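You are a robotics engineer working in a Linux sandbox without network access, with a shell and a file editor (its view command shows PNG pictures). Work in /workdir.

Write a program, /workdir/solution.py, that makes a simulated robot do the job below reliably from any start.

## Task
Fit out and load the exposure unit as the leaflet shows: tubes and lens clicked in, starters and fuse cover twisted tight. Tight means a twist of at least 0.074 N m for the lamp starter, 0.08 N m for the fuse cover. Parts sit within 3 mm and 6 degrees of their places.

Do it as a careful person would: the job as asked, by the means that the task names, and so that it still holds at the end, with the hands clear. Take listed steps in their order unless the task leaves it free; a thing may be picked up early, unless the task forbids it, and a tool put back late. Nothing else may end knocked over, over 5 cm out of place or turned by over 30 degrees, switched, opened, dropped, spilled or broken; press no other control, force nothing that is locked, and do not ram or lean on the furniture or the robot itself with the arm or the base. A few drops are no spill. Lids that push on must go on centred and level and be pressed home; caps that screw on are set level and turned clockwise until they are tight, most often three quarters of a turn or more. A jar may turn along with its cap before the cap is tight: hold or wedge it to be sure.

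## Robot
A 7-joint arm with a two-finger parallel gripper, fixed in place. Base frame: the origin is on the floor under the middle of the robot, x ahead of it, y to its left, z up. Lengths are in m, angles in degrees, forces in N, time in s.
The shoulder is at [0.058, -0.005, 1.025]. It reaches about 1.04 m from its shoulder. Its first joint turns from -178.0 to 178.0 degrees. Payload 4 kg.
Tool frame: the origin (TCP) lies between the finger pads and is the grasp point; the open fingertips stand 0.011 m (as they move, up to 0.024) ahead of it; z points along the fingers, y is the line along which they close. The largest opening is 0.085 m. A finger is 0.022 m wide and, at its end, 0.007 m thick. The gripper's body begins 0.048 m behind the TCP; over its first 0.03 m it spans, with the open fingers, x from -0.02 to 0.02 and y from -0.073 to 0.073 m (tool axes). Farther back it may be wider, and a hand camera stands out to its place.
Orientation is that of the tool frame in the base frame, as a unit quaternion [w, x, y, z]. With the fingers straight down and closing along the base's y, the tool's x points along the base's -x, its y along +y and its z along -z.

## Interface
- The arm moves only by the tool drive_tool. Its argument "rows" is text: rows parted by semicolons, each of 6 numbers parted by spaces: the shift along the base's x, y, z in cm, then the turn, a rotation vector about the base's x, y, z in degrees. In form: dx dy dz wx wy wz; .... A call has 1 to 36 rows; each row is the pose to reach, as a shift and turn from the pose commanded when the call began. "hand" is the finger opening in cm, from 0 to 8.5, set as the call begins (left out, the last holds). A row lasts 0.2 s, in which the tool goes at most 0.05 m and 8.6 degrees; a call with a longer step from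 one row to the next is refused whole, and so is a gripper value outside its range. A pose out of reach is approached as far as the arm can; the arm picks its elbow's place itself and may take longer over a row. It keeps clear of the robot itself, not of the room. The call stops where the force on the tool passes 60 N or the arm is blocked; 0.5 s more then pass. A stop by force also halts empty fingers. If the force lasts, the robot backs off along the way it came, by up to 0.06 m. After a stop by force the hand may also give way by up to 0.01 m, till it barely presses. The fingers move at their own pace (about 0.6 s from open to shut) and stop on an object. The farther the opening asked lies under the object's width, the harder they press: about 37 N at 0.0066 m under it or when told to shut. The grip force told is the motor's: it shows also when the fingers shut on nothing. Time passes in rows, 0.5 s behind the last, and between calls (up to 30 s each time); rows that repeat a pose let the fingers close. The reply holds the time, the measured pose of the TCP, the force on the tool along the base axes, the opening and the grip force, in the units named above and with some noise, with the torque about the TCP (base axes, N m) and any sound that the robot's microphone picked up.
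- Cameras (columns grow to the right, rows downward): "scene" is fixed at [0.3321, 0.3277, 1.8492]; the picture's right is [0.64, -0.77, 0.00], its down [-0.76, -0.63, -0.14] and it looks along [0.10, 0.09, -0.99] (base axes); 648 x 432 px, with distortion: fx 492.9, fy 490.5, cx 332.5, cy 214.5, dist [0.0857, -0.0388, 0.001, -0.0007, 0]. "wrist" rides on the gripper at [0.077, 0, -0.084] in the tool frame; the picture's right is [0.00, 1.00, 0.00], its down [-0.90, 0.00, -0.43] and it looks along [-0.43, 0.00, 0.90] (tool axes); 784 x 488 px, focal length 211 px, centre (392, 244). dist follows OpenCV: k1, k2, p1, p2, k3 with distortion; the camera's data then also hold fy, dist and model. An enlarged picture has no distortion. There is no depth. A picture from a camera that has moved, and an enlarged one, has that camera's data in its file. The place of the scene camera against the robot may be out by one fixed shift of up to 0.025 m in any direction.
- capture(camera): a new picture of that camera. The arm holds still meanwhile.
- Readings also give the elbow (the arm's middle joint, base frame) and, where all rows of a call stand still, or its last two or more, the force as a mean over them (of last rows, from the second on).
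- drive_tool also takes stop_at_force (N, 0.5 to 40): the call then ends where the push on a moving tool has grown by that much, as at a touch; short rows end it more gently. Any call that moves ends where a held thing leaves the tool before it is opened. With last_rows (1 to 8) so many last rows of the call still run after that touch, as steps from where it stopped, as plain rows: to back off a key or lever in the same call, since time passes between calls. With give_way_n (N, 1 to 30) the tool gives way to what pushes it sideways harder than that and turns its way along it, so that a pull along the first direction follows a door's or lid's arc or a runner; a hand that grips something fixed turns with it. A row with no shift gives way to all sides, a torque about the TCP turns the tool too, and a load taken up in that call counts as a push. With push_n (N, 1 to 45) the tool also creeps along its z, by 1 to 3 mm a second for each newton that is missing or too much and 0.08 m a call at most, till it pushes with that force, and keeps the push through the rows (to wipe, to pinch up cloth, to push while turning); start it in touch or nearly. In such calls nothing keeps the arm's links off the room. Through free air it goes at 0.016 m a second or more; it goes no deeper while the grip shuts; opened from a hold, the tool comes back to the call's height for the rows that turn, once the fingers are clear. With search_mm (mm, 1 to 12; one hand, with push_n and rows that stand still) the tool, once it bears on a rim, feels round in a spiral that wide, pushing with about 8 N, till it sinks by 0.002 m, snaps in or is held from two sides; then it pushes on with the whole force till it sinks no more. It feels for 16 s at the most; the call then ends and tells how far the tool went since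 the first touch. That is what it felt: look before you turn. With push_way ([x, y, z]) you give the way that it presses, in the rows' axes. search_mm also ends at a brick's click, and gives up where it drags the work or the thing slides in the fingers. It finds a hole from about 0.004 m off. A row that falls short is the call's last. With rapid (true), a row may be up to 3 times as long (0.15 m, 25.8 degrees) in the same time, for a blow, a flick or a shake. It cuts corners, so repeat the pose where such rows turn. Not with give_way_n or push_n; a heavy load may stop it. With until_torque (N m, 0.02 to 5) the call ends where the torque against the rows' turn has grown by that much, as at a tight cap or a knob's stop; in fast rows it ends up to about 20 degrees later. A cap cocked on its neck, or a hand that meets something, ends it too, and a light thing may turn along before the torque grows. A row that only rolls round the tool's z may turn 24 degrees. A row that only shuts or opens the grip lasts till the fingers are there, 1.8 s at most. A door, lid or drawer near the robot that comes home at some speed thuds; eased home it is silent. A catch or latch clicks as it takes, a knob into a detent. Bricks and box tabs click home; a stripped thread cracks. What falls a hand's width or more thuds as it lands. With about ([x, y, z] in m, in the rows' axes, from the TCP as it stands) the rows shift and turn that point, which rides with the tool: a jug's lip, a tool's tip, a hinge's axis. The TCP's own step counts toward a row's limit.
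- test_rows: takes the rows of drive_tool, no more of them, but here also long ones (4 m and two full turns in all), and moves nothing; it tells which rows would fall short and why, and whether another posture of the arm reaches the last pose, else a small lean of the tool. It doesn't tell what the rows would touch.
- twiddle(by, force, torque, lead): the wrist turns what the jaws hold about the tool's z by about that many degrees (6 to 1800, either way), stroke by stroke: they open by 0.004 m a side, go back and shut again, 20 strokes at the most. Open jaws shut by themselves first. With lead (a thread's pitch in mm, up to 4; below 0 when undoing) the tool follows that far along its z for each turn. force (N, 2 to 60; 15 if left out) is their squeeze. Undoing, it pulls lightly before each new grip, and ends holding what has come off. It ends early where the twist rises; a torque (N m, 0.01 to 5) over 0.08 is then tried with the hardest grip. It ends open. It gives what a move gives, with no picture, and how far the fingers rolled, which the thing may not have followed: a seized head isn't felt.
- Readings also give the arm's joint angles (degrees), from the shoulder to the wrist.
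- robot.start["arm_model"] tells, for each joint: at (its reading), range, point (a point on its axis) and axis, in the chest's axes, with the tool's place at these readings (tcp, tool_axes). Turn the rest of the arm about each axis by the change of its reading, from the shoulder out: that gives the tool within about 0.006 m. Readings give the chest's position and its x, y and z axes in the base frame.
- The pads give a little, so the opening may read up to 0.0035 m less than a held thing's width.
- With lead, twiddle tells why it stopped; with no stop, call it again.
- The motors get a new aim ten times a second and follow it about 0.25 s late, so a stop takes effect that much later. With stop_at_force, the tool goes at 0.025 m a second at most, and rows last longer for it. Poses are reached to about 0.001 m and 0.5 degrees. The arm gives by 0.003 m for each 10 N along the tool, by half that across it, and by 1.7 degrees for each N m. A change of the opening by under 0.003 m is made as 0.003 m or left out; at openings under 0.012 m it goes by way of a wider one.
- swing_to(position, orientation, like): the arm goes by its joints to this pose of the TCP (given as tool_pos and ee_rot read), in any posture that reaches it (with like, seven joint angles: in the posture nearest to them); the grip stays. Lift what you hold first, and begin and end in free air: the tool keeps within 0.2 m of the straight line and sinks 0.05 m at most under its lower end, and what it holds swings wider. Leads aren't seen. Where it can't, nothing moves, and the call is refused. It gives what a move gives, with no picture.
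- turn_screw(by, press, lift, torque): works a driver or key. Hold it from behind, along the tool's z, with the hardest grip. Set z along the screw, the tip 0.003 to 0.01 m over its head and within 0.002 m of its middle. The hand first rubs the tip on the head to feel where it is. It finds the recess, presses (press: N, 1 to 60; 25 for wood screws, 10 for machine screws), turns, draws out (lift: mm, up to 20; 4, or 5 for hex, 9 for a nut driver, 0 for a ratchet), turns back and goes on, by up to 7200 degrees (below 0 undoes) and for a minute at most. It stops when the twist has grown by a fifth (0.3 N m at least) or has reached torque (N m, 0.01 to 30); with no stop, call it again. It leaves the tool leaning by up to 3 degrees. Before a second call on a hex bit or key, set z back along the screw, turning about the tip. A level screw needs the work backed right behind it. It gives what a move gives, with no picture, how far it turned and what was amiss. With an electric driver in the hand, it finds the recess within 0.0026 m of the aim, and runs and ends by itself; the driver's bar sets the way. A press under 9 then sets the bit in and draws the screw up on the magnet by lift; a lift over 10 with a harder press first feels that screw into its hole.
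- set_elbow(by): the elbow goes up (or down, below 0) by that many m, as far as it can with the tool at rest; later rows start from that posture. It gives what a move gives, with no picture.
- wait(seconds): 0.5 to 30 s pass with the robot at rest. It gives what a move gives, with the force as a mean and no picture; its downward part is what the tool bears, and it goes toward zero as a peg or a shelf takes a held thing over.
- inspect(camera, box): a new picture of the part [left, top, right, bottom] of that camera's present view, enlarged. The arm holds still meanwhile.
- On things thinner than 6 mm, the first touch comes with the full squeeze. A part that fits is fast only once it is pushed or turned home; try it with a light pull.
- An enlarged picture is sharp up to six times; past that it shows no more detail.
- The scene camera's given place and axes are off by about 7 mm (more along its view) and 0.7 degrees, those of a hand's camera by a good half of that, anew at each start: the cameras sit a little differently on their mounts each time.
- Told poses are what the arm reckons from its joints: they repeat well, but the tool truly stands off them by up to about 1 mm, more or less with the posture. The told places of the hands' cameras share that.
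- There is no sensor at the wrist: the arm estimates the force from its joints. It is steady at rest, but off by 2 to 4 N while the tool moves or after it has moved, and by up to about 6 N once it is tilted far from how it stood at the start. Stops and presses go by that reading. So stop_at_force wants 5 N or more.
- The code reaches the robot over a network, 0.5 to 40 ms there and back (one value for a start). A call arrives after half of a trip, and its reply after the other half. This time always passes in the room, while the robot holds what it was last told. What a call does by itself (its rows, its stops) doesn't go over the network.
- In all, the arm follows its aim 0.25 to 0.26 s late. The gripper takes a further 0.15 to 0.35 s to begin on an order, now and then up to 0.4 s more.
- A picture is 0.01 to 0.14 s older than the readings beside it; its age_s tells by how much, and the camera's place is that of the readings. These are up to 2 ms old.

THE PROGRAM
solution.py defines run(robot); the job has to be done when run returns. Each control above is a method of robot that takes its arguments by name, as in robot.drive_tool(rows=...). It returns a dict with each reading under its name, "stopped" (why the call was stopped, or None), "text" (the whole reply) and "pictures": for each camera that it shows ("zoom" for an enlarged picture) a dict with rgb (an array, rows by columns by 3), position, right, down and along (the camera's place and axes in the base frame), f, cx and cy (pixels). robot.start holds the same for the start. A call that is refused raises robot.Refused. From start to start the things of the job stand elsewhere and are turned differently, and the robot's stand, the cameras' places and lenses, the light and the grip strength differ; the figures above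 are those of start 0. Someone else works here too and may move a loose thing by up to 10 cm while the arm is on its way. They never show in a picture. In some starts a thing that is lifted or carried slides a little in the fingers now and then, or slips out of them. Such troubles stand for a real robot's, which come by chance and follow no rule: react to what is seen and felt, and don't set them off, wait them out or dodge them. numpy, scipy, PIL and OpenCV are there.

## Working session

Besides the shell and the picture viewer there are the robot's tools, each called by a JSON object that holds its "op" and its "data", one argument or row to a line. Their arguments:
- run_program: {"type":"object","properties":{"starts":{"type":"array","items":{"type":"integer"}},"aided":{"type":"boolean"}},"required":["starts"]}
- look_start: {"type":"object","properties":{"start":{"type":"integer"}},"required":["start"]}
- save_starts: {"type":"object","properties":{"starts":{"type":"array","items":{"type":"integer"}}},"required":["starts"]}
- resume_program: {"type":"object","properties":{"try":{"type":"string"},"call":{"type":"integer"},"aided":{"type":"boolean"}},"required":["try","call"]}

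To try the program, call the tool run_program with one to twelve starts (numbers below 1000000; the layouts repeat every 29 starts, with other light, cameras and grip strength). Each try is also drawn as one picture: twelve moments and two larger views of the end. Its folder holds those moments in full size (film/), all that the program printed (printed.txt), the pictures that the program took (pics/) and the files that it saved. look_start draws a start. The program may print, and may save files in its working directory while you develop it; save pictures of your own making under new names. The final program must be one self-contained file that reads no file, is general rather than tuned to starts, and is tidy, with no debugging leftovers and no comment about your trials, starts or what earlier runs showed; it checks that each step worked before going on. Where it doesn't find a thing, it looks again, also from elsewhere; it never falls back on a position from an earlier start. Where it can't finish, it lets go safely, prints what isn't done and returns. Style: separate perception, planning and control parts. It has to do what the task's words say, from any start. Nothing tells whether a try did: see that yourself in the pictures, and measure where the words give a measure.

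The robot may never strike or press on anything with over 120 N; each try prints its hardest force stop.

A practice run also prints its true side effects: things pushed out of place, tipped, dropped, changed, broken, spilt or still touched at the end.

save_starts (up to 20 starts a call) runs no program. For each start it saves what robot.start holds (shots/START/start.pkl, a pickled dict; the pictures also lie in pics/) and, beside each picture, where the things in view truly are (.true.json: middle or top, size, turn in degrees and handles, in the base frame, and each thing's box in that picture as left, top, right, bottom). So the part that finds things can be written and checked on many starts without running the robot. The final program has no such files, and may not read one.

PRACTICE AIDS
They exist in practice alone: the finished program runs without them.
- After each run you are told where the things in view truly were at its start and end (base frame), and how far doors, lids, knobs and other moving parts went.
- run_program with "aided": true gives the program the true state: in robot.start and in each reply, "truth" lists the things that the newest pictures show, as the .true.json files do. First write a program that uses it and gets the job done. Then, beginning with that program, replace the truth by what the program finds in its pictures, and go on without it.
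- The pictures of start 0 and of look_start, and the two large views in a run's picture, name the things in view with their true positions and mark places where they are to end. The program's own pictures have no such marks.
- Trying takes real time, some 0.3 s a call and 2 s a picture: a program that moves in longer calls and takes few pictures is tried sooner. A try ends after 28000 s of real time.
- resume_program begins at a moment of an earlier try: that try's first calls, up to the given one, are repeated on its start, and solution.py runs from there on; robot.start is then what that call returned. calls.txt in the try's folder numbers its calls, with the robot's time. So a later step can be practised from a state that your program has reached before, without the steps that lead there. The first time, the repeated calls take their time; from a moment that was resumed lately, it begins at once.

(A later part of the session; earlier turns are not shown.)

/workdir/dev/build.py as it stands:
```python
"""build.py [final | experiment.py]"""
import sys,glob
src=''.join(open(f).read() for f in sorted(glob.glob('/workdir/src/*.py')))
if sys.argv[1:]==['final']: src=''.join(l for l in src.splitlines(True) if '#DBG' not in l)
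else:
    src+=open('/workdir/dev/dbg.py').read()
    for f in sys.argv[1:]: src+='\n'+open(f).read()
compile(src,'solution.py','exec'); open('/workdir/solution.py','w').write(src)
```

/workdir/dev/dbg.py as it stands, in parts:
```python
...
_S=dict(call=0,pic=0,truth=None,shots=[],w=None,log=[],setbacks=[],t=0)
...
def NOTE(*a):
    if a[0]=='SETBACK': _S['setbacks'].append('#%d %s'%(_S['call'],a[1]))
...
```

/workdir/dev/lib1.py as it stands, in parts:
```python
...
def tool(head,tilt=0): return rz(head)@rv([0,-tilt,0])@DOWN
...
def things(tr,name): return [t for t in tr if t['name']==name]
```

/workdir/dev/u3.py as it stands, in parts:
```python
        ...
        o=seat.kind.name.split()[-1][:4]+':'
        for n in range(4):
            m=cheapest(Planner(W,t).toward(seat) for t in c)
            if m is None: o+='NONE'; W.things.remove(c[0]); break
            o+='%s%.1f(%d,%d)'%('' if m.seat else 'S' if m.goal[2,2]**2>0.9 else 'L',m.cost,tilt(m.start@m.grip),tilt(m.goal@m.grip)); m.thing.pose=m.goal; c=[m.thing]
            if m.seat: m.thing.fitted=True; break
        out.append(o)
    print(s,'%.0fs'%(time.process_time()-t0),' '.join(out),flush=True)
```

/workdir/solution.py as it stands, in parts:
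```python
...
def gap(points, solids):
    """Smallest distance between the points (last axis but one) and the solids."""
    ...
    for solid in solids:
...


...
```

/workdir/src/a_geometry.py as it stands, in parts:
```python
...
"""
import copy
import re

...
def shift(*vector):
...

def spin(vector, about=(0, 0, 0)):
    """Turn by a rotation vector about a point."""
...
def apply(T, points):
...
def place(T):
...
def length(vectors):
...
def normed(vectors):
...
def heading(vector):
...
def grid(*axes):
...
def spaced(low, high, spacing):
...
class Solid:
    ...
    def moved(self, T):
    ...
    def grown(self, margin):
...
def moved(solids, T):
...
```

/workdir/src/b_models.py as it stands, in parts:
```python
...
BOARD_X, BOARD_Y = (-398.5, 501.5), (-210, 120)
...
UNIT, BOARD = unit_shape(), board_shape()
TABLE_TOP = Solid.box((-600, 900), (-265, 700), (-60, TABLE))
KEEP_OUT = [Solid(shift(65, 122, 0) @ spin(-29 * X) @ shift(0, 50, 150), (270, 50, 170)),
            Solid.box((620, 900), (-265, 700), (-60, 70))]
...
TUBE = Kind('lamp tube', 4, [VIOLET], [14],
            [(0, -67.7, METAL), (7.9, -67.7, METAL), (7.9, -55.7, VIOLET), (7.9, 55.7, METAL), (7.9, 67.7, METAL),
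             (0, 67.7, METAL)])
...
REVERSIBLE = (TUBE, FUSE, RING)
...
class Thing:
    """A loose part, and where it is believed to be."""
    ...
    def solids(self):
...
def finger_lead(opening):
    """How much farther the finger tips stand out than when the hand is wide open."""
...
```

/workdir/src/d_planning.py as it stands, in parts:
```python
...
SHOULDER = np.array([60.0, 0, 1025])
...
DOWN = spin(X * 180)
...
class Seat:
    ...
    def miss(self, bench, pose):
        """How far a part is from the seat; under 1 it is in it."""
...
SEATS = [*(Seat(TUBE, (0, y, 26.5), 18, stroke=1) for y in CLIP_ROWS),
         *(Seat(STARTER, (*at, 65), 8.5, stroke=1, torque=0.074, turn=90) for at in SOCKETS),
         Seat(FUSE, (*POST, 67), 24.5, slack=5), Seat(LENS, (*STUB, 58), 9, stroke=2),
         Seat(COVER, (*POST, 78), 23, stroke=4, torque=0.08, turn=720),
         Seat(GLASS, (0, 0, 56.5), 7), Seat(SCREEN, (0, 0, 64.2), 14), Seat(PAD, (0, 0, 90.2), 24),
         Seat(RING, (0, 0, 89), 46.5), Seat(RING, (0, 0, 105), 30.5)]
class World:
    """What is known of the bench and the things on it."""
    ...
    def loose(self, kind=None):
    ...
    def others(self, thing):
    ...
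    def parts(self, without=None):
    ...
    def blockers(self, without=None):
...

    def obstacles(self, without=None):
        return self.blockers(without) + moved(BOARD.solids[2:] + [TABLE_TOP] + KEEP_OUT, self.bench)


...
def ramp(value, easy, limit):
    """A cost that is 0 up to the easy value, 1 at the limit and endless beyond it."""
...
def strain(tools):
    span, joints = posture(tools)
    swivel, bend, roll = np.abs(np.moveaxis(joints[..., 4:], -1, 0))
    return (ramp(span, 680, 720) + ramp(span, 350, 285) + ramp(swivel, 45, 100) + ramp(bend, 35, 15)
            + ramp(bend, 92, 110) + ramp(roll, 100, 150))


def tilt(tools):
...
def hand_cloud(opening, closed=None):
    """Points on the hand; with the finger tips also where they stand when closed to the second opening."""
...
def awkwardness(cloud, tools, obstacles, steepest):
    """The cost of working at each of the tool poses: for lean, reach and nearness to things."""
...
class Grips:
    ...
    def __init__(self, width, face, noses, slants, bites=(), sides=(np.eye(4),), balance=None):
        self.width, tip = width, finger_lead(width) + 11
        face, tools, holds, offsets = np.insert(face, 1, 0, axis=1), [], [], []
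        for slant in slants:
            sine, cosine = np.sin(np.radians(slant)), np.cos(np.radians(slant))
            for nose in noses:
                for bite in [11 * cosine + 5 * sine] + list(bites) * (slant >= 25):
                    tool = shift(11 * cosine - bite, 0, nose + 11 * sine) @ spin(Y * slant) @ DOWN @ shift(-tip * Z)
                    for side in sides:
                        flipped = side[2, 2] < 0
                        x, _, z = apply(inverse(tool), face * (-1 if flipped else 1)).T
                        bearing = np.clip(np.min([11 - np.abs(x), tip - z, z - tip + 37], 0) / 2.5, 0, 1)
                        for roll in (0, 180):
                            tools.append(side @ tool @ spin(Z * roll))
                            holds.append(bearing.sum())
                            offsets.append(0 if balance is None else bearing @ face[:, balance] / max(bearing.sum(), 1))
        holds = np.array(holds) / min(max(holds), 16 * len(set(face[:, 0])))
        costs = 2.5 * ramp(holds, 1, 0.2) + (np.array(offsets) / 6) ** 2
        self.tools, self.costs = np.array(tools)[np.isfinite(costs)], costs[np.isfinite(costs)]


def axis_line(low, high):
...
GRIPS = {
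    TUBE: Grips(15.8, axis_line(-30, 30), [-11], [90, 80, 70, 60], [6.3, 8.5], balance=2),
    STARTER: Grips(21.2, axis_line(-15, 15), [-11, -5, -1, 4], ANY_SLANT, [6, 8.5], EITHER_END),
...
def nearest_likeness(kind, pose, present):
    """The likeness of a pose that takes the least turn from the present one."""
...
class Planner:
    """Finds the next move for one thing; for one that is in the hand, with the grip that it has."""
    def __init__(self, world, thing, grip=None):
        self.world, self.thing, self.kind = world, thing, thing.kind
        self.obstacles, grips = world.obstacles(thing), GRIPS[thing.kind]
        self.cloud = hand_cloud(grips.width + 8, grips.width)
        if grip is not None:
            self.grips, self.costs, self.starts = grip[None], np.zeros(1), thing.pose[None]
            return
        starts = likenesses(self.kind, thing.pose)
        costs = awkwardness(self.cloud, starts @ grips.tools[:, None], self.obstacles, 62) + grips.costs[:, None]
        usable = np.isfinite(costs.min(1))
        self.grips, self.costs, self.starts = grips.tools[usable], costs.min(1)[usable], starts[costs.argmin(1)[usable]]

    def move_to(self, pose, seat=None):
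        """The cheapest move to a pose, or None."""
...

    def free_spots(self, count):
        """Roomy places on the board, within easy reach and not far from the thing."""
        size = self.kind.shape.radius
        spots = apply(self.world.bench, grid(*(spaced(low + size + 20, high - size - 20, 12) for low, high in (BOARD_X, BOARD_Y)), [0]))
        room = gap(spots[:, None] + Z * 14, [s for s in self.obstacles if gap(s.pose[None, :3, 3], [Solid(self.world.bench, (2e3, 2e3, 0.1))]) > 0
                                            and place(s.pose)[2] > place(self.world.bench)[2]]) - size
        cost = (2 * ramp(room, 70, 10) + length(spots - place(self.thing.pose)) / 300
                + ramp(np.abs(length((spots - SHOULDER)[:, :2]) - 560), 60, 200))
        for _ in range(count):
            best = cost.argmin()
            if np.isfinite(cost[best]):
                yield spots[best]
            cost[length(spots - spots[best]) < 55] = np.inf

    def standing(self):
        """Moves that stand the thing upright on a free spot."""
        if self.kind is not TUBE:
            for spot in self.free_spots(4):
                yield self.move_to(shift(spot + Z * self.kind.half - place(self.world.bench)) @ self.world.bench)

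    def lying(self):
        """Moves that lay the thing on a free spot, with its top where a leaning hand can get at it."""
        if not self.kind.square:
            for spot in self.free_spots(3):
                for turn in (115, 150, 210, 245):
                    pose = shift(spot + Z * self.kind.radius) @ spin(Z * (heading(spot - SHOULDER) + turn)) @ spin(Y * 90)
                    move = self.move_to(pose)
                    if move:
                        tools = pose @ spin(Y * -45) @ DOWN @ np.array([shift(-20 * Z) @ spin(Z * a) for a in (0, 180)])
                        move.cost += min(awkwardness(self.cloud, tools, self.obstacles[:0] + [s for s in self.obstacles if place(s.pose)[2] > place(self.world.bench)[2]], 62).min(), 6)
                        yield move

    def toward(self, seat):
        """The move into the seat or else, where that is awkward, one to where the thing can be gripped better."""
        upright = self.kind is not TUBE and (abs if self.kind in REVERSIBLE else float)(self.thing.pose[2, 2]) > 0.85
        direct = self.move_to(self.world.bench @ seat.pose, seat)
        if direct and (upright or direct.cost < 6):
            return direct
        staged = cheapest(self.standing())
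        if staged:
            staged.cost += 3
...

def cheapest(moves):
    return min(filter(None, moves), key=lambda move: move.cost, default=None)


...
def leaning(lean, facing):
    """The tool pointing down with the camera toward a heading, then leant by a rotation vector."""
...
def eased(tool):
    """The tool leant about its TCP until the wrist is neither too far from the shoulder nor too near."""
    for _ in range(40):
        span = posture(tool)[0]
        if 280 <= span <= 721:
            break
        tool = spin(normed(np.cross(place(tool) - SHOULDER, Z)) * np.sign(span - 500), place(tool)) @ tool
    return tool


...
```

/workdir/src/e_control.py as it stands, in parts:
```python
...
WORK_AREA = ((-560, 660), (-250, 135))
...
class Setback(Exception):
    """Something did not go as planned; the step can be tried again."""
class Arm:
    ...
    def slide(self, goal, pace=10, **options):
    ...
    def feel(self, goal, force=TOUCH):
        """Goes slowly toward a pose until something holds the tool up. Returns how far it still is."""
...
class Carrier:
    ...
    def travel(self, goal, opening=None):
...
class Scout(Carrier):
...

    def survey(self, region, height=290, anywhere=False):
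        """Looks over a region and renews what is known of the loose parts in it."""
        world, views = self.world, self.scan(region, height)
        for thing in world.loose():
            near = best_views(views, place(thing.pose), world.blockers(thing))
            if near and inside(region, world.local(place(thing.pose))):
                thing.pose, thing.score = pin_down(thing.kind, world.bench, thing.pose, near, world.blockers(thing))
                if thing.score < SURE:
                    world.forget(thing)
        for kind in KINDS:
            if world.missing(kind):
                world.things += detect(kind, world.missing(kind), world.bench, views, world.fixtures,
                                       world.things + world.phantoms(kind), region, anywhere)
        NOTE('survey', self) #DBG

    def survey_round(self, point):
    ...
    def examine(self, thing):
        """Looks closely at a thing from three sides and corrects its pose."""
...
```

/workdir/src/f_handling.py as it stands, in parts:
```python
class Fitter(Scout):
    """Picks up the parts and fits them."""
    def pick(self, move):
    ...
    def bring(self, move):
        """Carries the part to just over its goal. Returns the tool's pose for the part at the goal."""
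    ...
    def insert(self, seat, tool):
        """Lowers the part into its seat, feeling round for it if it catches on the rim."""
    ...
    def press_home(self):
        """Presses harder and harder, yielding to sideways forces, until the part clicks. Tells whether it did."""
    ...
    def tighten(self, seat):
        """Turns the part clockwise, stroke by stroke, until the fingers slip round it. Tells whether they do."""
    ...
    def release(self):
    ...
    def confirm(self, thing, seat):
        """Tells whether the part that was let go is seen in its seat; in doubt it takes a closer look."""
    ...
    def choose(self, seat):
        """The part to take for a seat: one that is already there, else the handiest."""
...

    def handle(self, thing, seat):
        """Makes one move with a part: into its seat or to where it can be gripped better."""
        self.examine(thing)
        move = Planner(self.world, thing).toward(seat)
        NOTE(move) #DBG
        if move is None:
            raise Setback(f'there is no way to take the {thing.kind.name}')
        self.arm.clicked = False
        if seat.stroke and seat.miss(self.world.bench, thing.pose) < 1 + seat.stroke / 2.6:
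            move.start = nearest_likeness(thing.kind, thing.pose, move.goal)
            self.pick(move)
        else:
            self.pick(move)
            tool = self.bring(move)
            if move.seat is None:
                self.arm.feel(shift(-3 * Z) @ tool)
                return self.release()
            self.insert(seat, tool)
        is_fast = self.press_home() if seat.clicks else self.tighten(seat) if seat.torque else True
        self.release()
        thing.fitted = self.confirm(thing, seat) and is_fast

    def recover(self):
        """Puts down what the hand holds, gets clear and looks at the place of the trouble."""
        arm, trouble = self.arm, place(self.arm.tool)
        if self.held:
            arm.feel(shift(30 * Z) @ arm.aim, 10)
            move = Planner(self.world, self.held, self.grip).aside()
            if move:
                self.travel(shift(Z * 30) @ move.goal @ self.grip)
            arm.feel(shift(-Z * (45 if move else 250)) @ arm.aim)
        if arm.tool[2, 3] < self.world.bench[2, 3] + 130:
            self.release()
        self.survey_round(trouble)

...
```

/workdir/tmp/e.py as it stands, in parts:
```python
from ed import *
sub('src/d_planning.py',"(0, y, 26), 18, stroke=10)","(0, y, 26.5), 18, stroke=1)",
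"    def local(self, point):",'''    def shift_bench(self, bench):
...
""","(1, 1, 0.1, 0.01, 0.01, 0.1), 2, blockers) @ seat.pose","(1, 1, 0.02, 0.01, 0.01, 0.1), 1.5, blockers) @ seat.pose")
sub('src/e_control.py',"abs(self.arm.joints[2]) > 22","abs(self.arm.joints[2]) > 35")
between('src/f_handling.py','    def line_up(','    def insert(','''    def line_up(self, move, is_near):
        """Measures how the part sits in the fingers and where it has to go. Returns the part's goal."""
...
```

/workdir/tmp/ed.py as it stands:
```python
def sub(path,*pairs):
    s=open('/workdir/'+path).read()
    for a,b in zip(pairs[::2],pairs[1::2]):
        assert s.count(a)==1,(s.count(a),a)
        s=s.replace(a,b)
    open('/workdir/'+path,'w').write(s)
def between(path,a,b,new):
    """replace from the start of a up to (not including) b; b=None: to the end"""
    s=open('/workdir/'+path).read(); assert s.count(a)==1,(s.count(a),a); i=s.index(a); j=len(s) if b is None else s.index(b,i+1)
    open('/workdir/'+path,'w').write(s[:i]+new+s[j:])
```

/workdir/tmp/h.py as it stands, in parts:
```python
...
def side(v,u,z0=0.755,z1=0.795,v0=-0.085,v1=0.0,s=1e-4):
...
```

View /workdir/tmp/m.png

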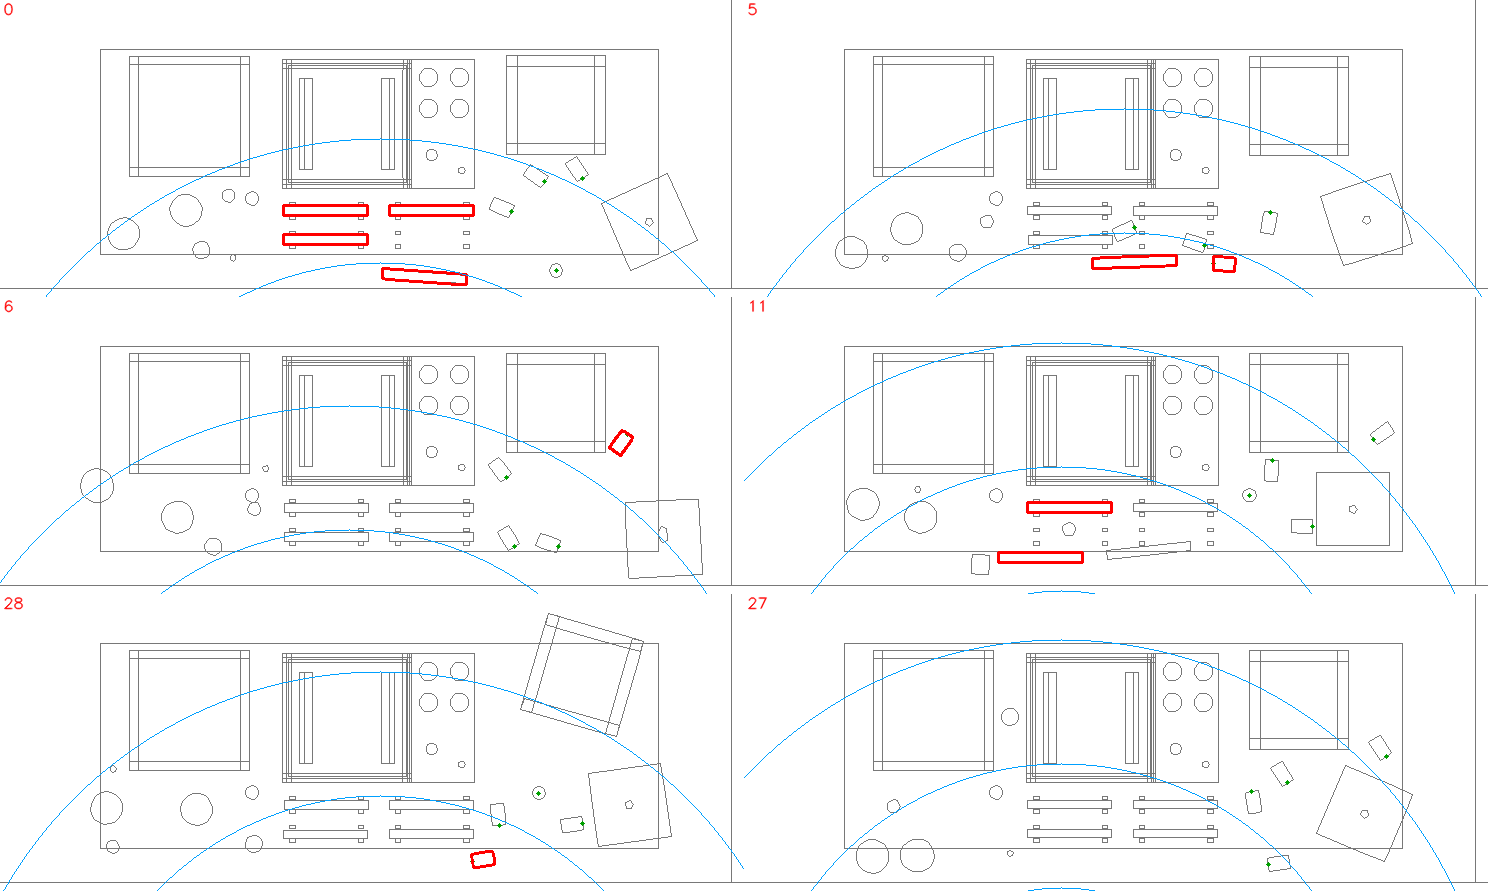

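```bash
cd /workdir/tmp; cat > e1.py <<'E'
from ed import *
P='src/d_planning.py'
sub(P,'''    def obstacles(self, without=None):
        return self.blockers(without) + moved(BOARD.solids[2:] + [TABLE_TOP] + KEEP_OUT, self.bench)
''','''    def uprights(self, without=None):
        """All that stands up from the board and the table."""
        return self.parts(without) + moved(UNIT.solids + BOARD.solids[1:] + KEEP_OUT, self.bench)

    def obstacles(self, without=None):
        return self.uprights(without) + moved([BOARD.solids[0], TABLE_TOP], self.bench)

    def supposing(self, things):
        """The same bench with other things on it."""
        world = World(self.bench)
        world.things = things
        return world
''','ramp(span, 680, 720)','ramp(span, 680, 727)','if 280 <= span <= 721:','if 280 <= span <= 728:',
"[90, 80, 70, 60], [6.3, 8.5], balance=2)","[90, 80, 70, 60], [6.3, 8.5], balance=2,\n                sides=[shift(Z * along) for along in (0, -24, 24)])",
"axis_line(-30, 30)","axis_line(-50, 50)",
"(np.array(offsets) / 6) ** 2","np.minimum((np.array(offsets) / 6) ** 2, 3)")
between(P,'    def free_spots(','def cheapest(','''    def free_spots(self, count):
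        """Roomy places on the board, within easy reach and not far from the thing."""
        size, world = self.kind.shape.radius, self.world
        spots = apply(world.bench, grid(*(spaced(low + size + 20, high - size - 20, 12) for low, high in (BOARD_X, BOARD_Y)), [0]))
        room = gap(spots[:, None] + Z * 14, world.uprights(self.thing)) - size
        cost = (2 * ramp(room, 70, 10) + length(spots - place(self.thing.pose)) / 300
                + ramp(np.abs(length((spots - SHOULDER)[:, :2]) - 560), 60, 200))
        cost[length(spots - place(self.thing.pose)) < self.at_least] = np.inf
        for _ in range(count):
            best = cost.argmin()
            if np.isfinite(cost[best]):
                yield spots[best]
            cost[length(spots - spots[best]) < 55] = np.inf

    def standing(self):
        """Moves that stand the thing upright on a free spot."""
        if self.kind is not TUBE:
            for spot in self.free_spots(4):
                yield self.move_to(shift(spot + Z * self.kind.half - place(self.world.bench)) @ self.world.bench)

    def lying(self):
        """Moves that lay the thing on a free spot, with its top where a leaning hand can get at it."""
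        reaching = spin(Y * -45) @ DOWN @ np.array([shift(-20 * Z) @ spin(Z * roll) for roll in (0, 180)])
        for spot in self.free_spots(0 if self.kind.square else 3):
            outward, along = heading(spot - SHOULDER), heading(self.world.bench[:3, 0])
            for turn in [along] if self.kind is TUBE else outward + np.array([115, 150, 210, 245]):
                pose = shift(spot + Z * self.kind.radius) @ spin(Z * turn) @ spin(Y * 90)
                move = self.move_to(pose)
                if move:
                    move.cost += min(awkwardness(self.cloud, pose @ reaching, self.world.uprights(self.thing), 62).min(), 6)
                    yield move

    def toward(self, seat):
        """The move into the seat or else, where that is awkward, one to where the thing can be gripped better."""
        upright = self.kind is TUBE or (abs if self.kind in REVERSIBLE else float)(self.thing.pose[2, 2]) > 0.85
        direct = self.move_to(self.world.bench @ seat.pose, seat)
        if direct and (upright or direct.cost < 6):
            return direct
        staged = cheapest(self.standing())
        if staged:
            staged.cost += 3
        return cheapest([direct, staged]) or cheapest(self.lying())

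    def aside(self, at_least=0):
        """A move to a free spot that is at least so far away."""
        self.at_least = at_least
        return cheapest(self.standing()) or cheapest(self.lying())

    def hindrance(self, seat):
        """A loose neighbour that can be moved and alone keeps the thing from being taken, or None."""
        world, centre = self.world, place(self.thing.pose)
        for other in sorted(world.loose(), key=lambda other: gap(centre[None], other.solids))[:4]:
            if other is not self.thing and Planner(world.supposing(world.others(other)), self.thing).toward(seat):
                if Planner(world, other).aside(90):
                    return other
        return None

    def way_out(self, seat):
        """The shortest level roll that takes a lying thing to where it can be gripped, or None."""
        world, pose = self.world, self.thing.pose
        shell = np.vstack([solid.grown(-1.5).shell(5) for solid in self.thing.solids])
        ways = [side * normed(np.cross(Z, pose[:3, 2])) for side in (1, -1) if abs(pose[2, 2]) < 0.15]
        for distance in (7, 11, 16, 22, 30):
            ways = [way for way in ways if gap(shell + way * distance, self.obstacles) > 0
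                    and gap(apply(shift(way * (distance + 8) - Z * self.kind.radius) @ pose, [[0, 0, 0]]), self.obstacles) < 2]
            for way in ways:
                rolled = Thing(self.kind, shift(way * distance) @ pose)
                if Planner(world.supposing(world.others(self.thing) + [rolled]), rolled).toward(seat):
                    return way * (distance + 2)
        return None

    def rolling(self, roll):
        """Where the shut fingers bear on top of the lying thing and how they then move, to roll it that way; or None."""
        way, top = normed(roll), place(self.thing.pose) + Z * self.kind.radius
        for behind in (7, 3, 0, -3):
            stroke = way * 2 * min(length(roll), behind + 7)
            tools = np.array([shift(top - way * behind + Z * 7 * abs(np.sin(np.radians(lean)))) @ spin(way * lean)
                              @ leaning(0 * Z, heading(way * side)) @ shift(-Z * (finger_lead(0) + 11))
                              for lean in range(-40, 41, 10) for side in (1, -1)])
            costs = sum(awkwardness(hand_cloud(0), shift(stroke * share) @ tools, self.obstacles, 62) for share in (0, 1))
            if np.isfinite(costs.min()):
                return tools[costs.argmin()], stroke
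        return None


''')
sub(P,"self.world, self.thing, self.kind = world, thing, thing.kind\n","self.world, self.thing, self.kind, self.at_least = world, thing, thing.kind, 0\n")
H='src/f_handling.py'
between(H,'    def handle(','    def recover(','''    def stage(self, move):
        """Sets a part down on a free spot."""
        self.pick(move)
        self.arm.feel(shift(-3 * Z) @ self.bring(move))
        self.release()

    def roll(self, thing, tool, stroke):
        """Rolls a lying part along under the finger tips."""
        arm = self.arm
        self.travel(shift(Z * 25) @ tool, 0)
        if abs(arm.feel(shift(-4 * Z) @ tool) - 4) > 3:
            raise Setback(f'the {thing.kind.name} is not under the fingers')
        arm.slide(shift(stroke - 1.5 * Z) @ arm.aim, 1.5)
        arm.slide(shift(Z * 25) @ arm.aim, 3)
        thing.pose = shift(stroke / 2) @ thing.pose

    def make_room(self, thing, seat):
        """Rolls a part out of a nook, or takes away the neighbour that hems it in."""
        planner = Planner(self.world, thing)
        other = planner.hindrance(seat)
        if other:
            self.examine(other)
            move = Planner(self.world, other).aside(90)
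            NOTE('clearing', move) #DBG
            if move:
                return self.stage(move)
        roll = planner.way_out(seat)
        rolling = roll is not None and planner.rolling(roll)
        NOTE('rolling', roll, rolling and rolling[1]) #DBG
        if not rolling:
            raise Setback(f'there is no way to take the {thing.kind.name}')
        self.roll(thing, *rolling)

    def handle(self, thing, seat):
        """Makes one move with a part: into its seat or to where it can be gripped better."""
        self.examine(thing)
        move = Planner(self.world, thing).toward(seat)
        NOTE(move) #DBG
        if move is None:
            return self.make_room(thing, seat)
        if move.seat is None:
            return self.stage(move)
        self.arm.clicked = False
        if seat.stroke and seat.miss(self.world.bench, thing.pose) < 1 + seat.stroke / 2.6:
            move.start = nearest_likeness(thing.kind, thing.pose, move.goal)
            self.pick(move)
        else:
            self.pick(move)
            self.insert(seat, self.bring(move))
        is_fast = self.press_home() if seat.clicks else self.tighten(seat) if seat.torque else True
        self.release()
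        thing.fitted = self.confirm(thing, seat) and is_fast

''')
sub('dev/u3.py',"""            if m is None: o+='NONE'; W.things.remove(c[0]); break
""","""            if m is None:
                t=c[0]; P=Planner(W,t); h=P.hindrance(seat)
                if h: m=Planner(W,h).aside(90); h.pose=m.goal; o+='CLEAR(%s)'%h.kind.name; continue
                r=P.way_out(seat); q=r is not None and P.rolling(r)
                if q: t.pose=shift(q[1]/2)@t.pose; o+='ROLL(%.0f/%.0f,%d)'%(length(q[1])/2,length(r),tilt(q[0])); continue
                o+='NONE%s'%r; W.things.remove(c[0]); break
""","for n in range(4)","for n in range(6)")
E
python e1.py; cd ../dev; export OMP_NUM_THREADS=1 OPENBLAS_NUM_THREADS=1; python u3.py 0 5 6 11 28 8 | grep -E '^[0-9]' | sed -E 's/tube:/t/g; s/star:/s/g; s/weig:/w/g' | cut -c1-300
```

```text
0 7s t0.4(0,22) t2.5(0,7) t1.0(15,15) t1.2(15,7) s3.2(23,23) sS5.5(44,45)3.1(23,23) sS5.6(37,51)2.3(15,15) sS5.9(45,45)2.4(15,15) fuse:0.6(7,8) lens:2.7(8,8) cove:0.4(8,8) top:2.4(8,8) scre:3.3(15,15) pad:0.2(15,15) w1.2(7,8) w1.2(16,15)
5 9s t0.4(0,15) t1.4(7,7) t1.5(15,7) tROLL(13/13,0)1.5(0,0) sL1.4(0,0)S6.3(45,45)2.3(15,15) sL1.8(0,0)S6.3(45,45)2.4(15,15) sS6.8(44,45)0.8(15,15) sROLL(13/13,0)S8.5(37,51)0.7(8,8) fuse:0.4(0,0) lens:1.5(0,0) cove:0.3(0,0) top:1.4(0,0) scre:2.4(0,0) pad:0.0(8,8) w0.7(8,7) w0.8(7,8)
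6 8s t0.4(0,15) t0.8(0,7) t0.8(7,7) t1.5(7,0) sS6.2(30,59)2.8(15,15) sS6.3(37,51)2.5(15,15) sS6.6(45,45)0.9(15,15) sROLL(14/18,20)L5.0(14,15)S6.0(44,45)0.9(15,15) fuse:0.4(0,0) lens:2.1(0,0) cove:0.3(0,0) top:1.4(0,0) scre:2.8(8,8) pad:0.1(8,15) w0.8(7,7) w1.7(5,30)
11 9s t0.8(0,15) t1.3(7,15) t2.6(24,21) tROLL(14/18,20)ROLL(9/9,20)1.5(0,0) s0.3(7,8) sL1.4(0,0)S6.4(37,51)0.3(0,0) sL1.5(0,0)S6.6(45,45)0.1(0,0) sS9.5(29,59)0.9(15,15) fuse:0.4(0,0) lens:1.6(0,0) cove:L1.3(1,0)5.9(58,30) top:1.4(0,0) scre:2.0(0,0) pad:0.0(0,0) w0.6(0,0) w0.6(0,0)
28 8s t0.4(0,15) t0.4(0,15) t0.9(7,7) t1.6(7,0) s0.8(15,15) sL1.3(0,0)S6.3(45,45)0.7(8,8) sS8.9(29,59)0.1(0,0) sROLL(9/9,0)S7.7(37,51)0.2(0,0) fuse:0.6(8,8) lens:1.5(0,0) cove:0.3(0,0) top:1.4(0,0) scre:2.5(0,0) pad:0.0(0,0) w0.6(0,0) w0.6(0,0)
8 7s t0.6(10,17) t0.5(7,15) t1.7(7,7) t2.9(24,20) sL1.6(0,0)6.0(58,30) sL3.3(14,15)6.1(58,30) sS8.3(30,59)0.1(0,0) sS8.7(40,51)0.2(0,0) fuse:S10.1(30,59)0.4(0,0) lens:1.5(0,0) cove:L3.0(15,0)5.8(58,30) top:1.4(0,0) scre:2.0(0,0) pad:0.0(0,0) w0.9(15,7) w1.0(16,7)
```

```bash
cd /workdir/tmp; cat > e1.py <<'E'
from ed import *
P='src/d_planning.py'
sub(P,"""                            offsets.append(0 if balance is None else bearing @ face[:, balance] / max(bearing.sum(), 1))
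""","""                            offsets.append(side[2, 3] / 3 + (balance is not None and bearing @ face[:, balance] / max(bearing.sum(), 1)))
""","np.minimum((np.array(offsets) / 6) ** 2, 3)","(np.array(offsets) / 6) ** 2")
H='src/f_handling.py'
between(H,'    def recover(',None,'''    def let_go(self):
        """Puts down what the hand holds, on a free spot if it can, and gets clear."""
        arm = self.arm
        if self.held:
            arm.feel(shift(30 * Z) @ arm.aim, 10)
            move = Planner(self.world, self.held, self.grip).aside()
            if move:
                self.travel(shift(Z * 30) @ move.goal @ self.grip)
            arm.feel(shift(-Z * (45 if move else 250)) @ arm.aim)
        if self.held or arm.tool[2, 3] < self.world.bench[2, 3] + 130:
            self.release()

    def recover(self):
        """Empties the hand and looks at the place of the trouble."""
        trouble = place(self.arm.tool)
        self.let_go()
        self.survey_round(trouble)

    def fill(self, seat):
        """Tries until a part is fitted in the seat."""
        thing, trouble, troubled = None, Setback(f'the {seat.kind.name} does not stay in its place'), False
        for _ in range(14):
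            try:
                if troubled:
                    self.recover()
                troubled = False
                thing = thing if thing in self.world.things else self.choose(seat)
                self.handle(thing, seat)
                if thing.fitted:
                    return
            except (Setback, self.robot.Refused) as setback:
                NOTE('SETBACK', setback) #DBG
                trouble, troubled = setback, True
        raise trouble

    def withdraw(self):
        """Empties the hand and lifts it clear of the work."""
        arm = self.arm
        for _ in range(3):
            if self.held:
                with contextlib.suppress(Setback, self.robot.Refused):
                    self.let_go()
        if self.world:
            arm.slide(eased(shift(Z * max(self.world.bench[2, 3] + 280 - arm.aim[2, 3], 0)) @ arm.aim), 25)


def persist(step, robot):
    """Does a step, and up to twice more if it meets with a setback."""
    for _ in range(2):
        with contextlib.suppress(Setback, robot.Refused):
            return step()
    return step()


def run(robot):
    fitter, to_do = Fitter(robot), list(SEATS)
    _S['w'] = fitter #DBG
    try:
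        for step in (fitter.find_bench, fitter.calibrate, fitter.survey):
            persist(step, robot)
        while to_do:
            NOTE('SEAT', to_do[0].kind.name, SEATS.index(to_do[0])) #DBG
            fitter.fill(to_do[0])
            to_do.pop(0)
    except (Setback, robot.Refused) as trouble:
        print(f'Stopped: {trouble}. Not fitted:', ', '.join(seat.kind.name for seat in to_do))
    finally:
        fitter.withdraw()
''')
sub('src/a_geometry.py','import copy\n','import contextlib\nimport copy\n')
sub('src/e_control.py','def survey(self, region, height=290','def survey(self, region=WORK_AREA, height=290')
E
python e1.py; cd ..; python dev/build.py
```

```text
(no output)
```

{"op": "run_program", "data": {
  "starts": [0,5,11,12],
  "aided": true
}}

```text
start 0: the program ran to its end; ended at 1869 s after 1285 calls; force stops 4, the hardest at 60 N; side effects: none; picture: runs/018_start0/film.png
truly, at the start (base frame, m): ring weight middle [0.252, 0.635, 0.76], turned 35.0 degrees; ring weight middle [0.154, 0.679, 0.76], turned -150.0 degrees; cartridge fuse middle [0.251, 0.527, 0.759], turned 53.0 degrees; glass top middle [0.363, 0.738, 0.768], turned -45.0 degrees; coated screen middle [0.793, 0.333, 0.765], turned -45.0 degrees; pressure pad middle [0.767, 0.093, 0.789], turned 159.0 degrees; lamp tube middle [0.411, 0.475, 0.764], turned -45.0 degrees; lamp tube middle [0.531, 0.355, 0.764], turned -45.0 degrees; lamp tube middle [0.378, 0.442, 0.764], turned -45.0 degrees; lamp tube middle [0.448, 0.287, 0.748], turned -49.0 degrees; lamp starter middle [0.615, 0.278, 0.762], turned 21.0 degrees; lamp starter middle [0.744, 0.236, 0.763], turned -11.0 degrees; lamp starter middle [0.69, 0.275, 0.763], turned 11.0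 degrees; lamp starter middle [0.605, 0.144, 0.757], turned -136.0 degrees; fuse cover middle [0.224, 0.572, 0.767], turned 50.0 degrees; pilot lens middle [0.317, 0.603, 0.762], turned 173.0 degrees
truly, at the end (base frame, m): ring weight middle [0.252, 0.635, 0.76], turned 35.0 degrees; ring weight middle [0.155, 0.679, 0.76], turned -150.0 degrees; glass top middle [0.536, 0.549, 0.808], turned -45.0 degrees; coated screen middle [0.406, 0.668, 0.792], turned -135.0 degrees; pressure pad middle [0.767, 0.093, 0.789], turned 159.0 degrees; lamp tube middle [0.521, 0.535, 0.778], turned -45.0 degrees; lamp tube middle [0.549, 0.564, 0.778], turned 135.0 degrees; lamp tube middle [0.577, 0.592, 0.778], turned -45.0 degrees; lamp tube middle [0.492, 0.507, 0.778], turned 135.0 degrees; lamp starter middle [0.645, 0.474, 0.817], turned -67.0 degrees; lamp starter middle [0.716, 0.474, 0.817], turned 67.0 degrees; lamp starter middle [0.681, 0.439, 0.817], turned -134.0 degrees; lamp starter middle [0.681, 0.51, 0.817], turned 121.0 degrees; fuse cover middle [0.596, 0.418, 0.83], turned 89.0 degrees; pilot lens middle [0.613, 0.366, 0.81], turned 140.0 degrees; red t-shirt middle [1.059, 0.016, 0.766], its own corners (two of the hem, then the upper outer ends) [[1.066, -0.002, 0.741], [1.083, 0.063, 0.741], [1.093, 0.104, 0.745], [1.054, -0.082, 0.741]], the middle of its top edge [1.139, 0.098, 0.741], 24% lying open
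Stopped: no coated screen was found. Not fitted: coated screen, pressure pad, ring weight, ring weight
fitted 12 calls 1286 pics 478 cpu 85 | #519 the coated screen does not go in; #566 the coated screen has slid in the fingers; #634 the coated screen does not go in; #665 the coated screen has slid in the fingers; #701 the coated screen has slid in the fingers; #723 the coated screen is not where it was seen; #808 no coated screen was found; #889 no coated screen was found; #968 no coated screen was found; #1049 no coated screen was found; #1128 no coated screen was found; #1207 no coated screen was found; #1285 no coated screen was found

start 5: the program ran to its end; ended at 1089 s after 650 calls; force stops 0; side effects: none; picture: runs/018_start5/film.png
truly, at the start (base frame, m): ring weight middle [0.169, 0.605, 0.76], turned 42.0 degrees; ring weight middle [0.079, 0.641, 0.76], turned -134.0 degrees; cartridge fuse middle [0.111, 0.596, 0.759], turned -83.0 degrees; glass top middle [0.328, 0.703, 0.768], turned -45.0 degrees; coated screen middle [0.757, 0.298, 0.765], turned -45.0 degrees; pressure pad middle [0.704, 0.091, 0.789], turned 153.0 degrees; lamp tube middle [0.376, 0.44, 0.764], turned -45.0 degrees; lamp tube middle [0.496, 0.319, 0.764], turned -45.0 degrees; lamp tube middle [0.343, 0.406, 0.764], turned -45.0 degrees; lamp tube middle [0.391, 0.308, 0.748], turned 137.0 degrees; lamp starter middle [0.491, 0.203, 0.75], turned -138.0 degrees; lamp starter middle [0.589, 0.199, 0.763], turned 125.0 degrees; lamp starter middle [0.482, 0.261, 0.763], turned 27.0 degrees; lamp starter middle [0.415, 0.354, 0.763], turned 68.0 degrees; fuse cover middle [0.2, 0.52, 0.767], turned -51.0 degrees; pilot lens middle [0.269,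 0.522, 0.762], turned 156.0 degrees
truly, at the end (base frame, m): ring weight middle [0.499, 0.515, 0.858], turned 27.0 degrees; ring weight middle [0.499, 0.516, 0.842], turned -93.0 degrees; glass top middle [0.5, 0.514, 0.808], turned -45.0 degrees; coated screen middle [0.5, 0.514, 0.816], turned 45.0 degrees; pressure pad middle [0.499, 0.515, 0.843], turned 135.0 degrees; lamp starter middle [0.609, 0.439, 0.817], turned -72.0 degrees; lamp starter middle [0.679, 0.439, 0.817], turned -86.0 degrees; lamp starter middle [0.644, 0.474, 0.817], turned -30.0 degrees; lamp starter middle [0.644, 0.404, 0.817], turned 1.0 degrees; fuse cover middle [0.559, 0.382, 0.83], turned -91.0 degrees; pilot lens middle [0.576, 0.33, 0.81], turned -91.0 degrees; lamp case middle [0.534, 0.478, 0.788], turned -45.0 degrees; lamp board middle [0.503, 0.446, 0.753], turned -45.0 degrees; exposure leaflet middle [0.765, 0.581, 0.873], turned -44.0 degrees
fitted 16 calls 651 pics 190 cpu 56 |

start 11: the program ran to its end; ended at 1205 s after 731 calls; force stops 0; side effects: none; picture: runs/018_start11/film.png
truly, at the start (base frame, m): ring weight middle [0.195, 0.457, 0.76], turned -45.0 degrees; ring weight middle [0.144, 0.538, 0.76], turned 70.0 degrees; cartridge fuse middle [0.223, 0.492, 0.771], turned 18.0 degrees; glass top middle [0.328, 0.561, 0.768], turned -45.0 degrees; coated screen middle [0.757, 0.156, 0.765], turned -45.0 degrees; pressure pad middle [0.697, -0.027, 0.789], turned -45.0 degrees; lamp tube middle [0.376, 0.298, 0.764], turned -45.0 degrees; lamp tube middle [0.496, 0.178, 0.764], turned -45.0 degrees; lamp tube middle [0.286, 0.274, 0.748], turned -45.0 degrees; lamp tube middle [0.417, 0.159, 0.76], turned 141.0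 degrees; lamp starter middle [0.595, 0.107, 0.769], turned -45.0 degrees; lamp starter middle [0.619, 0.012, 0.763], turned 44.0 degrees; lamp starter middle [0.648, 0.11, 0.763], turned 132.0 degrees; lamp starter middle [0.817, 0.026, 0.763], turned -100.0 degrees; fuse cover middle [0.209, 0.335, 0.753], turned -48.0 degrees; pilot lens middle [0.35, 0.274, 0.762], turned -164.0 degrees
truly, at the end (base frame, m): ring weight middle [0.499, 0.373, 0.842], turned -149.0 degrees; ring weight middle [0.499, 0.373, 0.858], turned 134.0 degrees; glass top middle [0.498, 0.373, 0.808], turned -135.0 degrees; coated screen middle [0.497, 0.375, 0.816], turned 45.0 degrees; pressure pad middle [0.499, 0.374, 0.843], turned -135.0 degrees; lamp starter middle [0.68, 0.298, 0.817], turned 15.0 degrees; lamp starter middle [0.644, 0.333, 0.817], turned -161.0 degrees; lamp starter middle [0.609, 0.298, 0.817], turned -56.0 degrees; lamp starter middle [0.644, 0.263, 0.817], turned 164.0 degrees; fuse cover middle [0.559, 0.241, 0.83], turned 95.0 degrees; pilot lens middle [0.576, 0.189, 0.81], turned -153.0 degrees; lamp case middle [0.535, 0.337, 0.788], turned -45.0 degrees; lamp board middle [0.503, 0.305, 0.753], turned -45.0 degrees; exposure leaflet middle [0.733, 0.52, 0.873], turned -51.0 degrees
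fitted 16 calls 732 pics 221 cpu 66 | #123 there is no way to take the lamp tube; #273 the lamp starter has moved; #539 the glass top does not go in; #613 the pressure pad does not go in

start 12: the program ran to its end; ended at 843 s after 508 calls; force stops 0; side effects: none; picture: runs/018_start12/film.png
truly, at the start (base frame, m): ring weight middle [0.466, -0.194, 0.76], turned -127.0 degrees; ring weight middle [0.55, -0.173, 0.76], turned -135.0 degrees; cartridge fuse middle [0.663, -0.233, 0.771], turned 74.0 degrees; glass top middle [0.597, -0.363, 0.768], turned -135.0 degrees; coated screen middle [0.201, -0.863, 0.765], turned 155.0 degrees; pressure pad middle [-0.014, -0.792, 0.789], turned -134.0 degrees; lamp tube middle [0.333, -0.411, 0.764], turned -135.0 degrees; lamp tube middle [0.213, -0.531, 0.764], turned -135.0 degrees; lamp tube middle [0.3, -0.378, 0.764], turned -135.0 degrees; lamp tube middle [0.18, -0.498, 0.764], turned -135.0 degrees; lamp starter middle [0.142, -0.63, 0.769], turned -135.0 degrees; lamp starter middle [0.099, -0.697, 0.763], turned 33.0 degrees; lamp starter middle [0.103, -0.591, 0.769], turned -135.0 degrees; lamp starter middle [0.151, -0.683, 0.763], turned 23.0 degrees; fuse cover middle [0.503, -0.251, 0.767], turned -162.0 degrees; pilot lens middle [0.409, -0.315, 0.762], turned -99.0 degrees
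truly, at the end (base frame, m): ring weight middle [0.409, -0.534, 0.842], turned 131.0 degrees; ring weight middle [0.409, -0.535, 0.858], turned 167.0 degrees; glass top middle [0.408, -0.534, 0.808], turned -135.0 degrees; coated screen middle [0.409, -0.535, 0.816], turned 135.0 degrees; pressure pad middle [0.409, -0.534, 0.843], turned -135.0 degrees; lamp starter middle [0.298, -0.68, 0.817], turned 169.0 degrees; lamp starter middle [0.368, -0.68, 0.817], turned 45.0 degrees; lamp starter middle [0.333, -0.644, 0.817], turned -127.0 degrees; lamp starter middle [0.333, -0.715, 0.817], turned 49.0 degrees; fuse cover middle [0.277, -0.595, 0.83], turned 119.0 degrees; pilot lens middle [0.224, -0.612, 0.81], turned -152.0 degrees; lamp case middle [0.372, -0.57, 0.788], turned -135.0 degrees; lamp board middle [0.34, -0.538, 0.753], turned -135.0 degrees; exposure leaflet middle [0.604, -0.727, 0.873], turned -138.0 degrees
fitted 16 calls 509 pics 153 cpu 41 |
```

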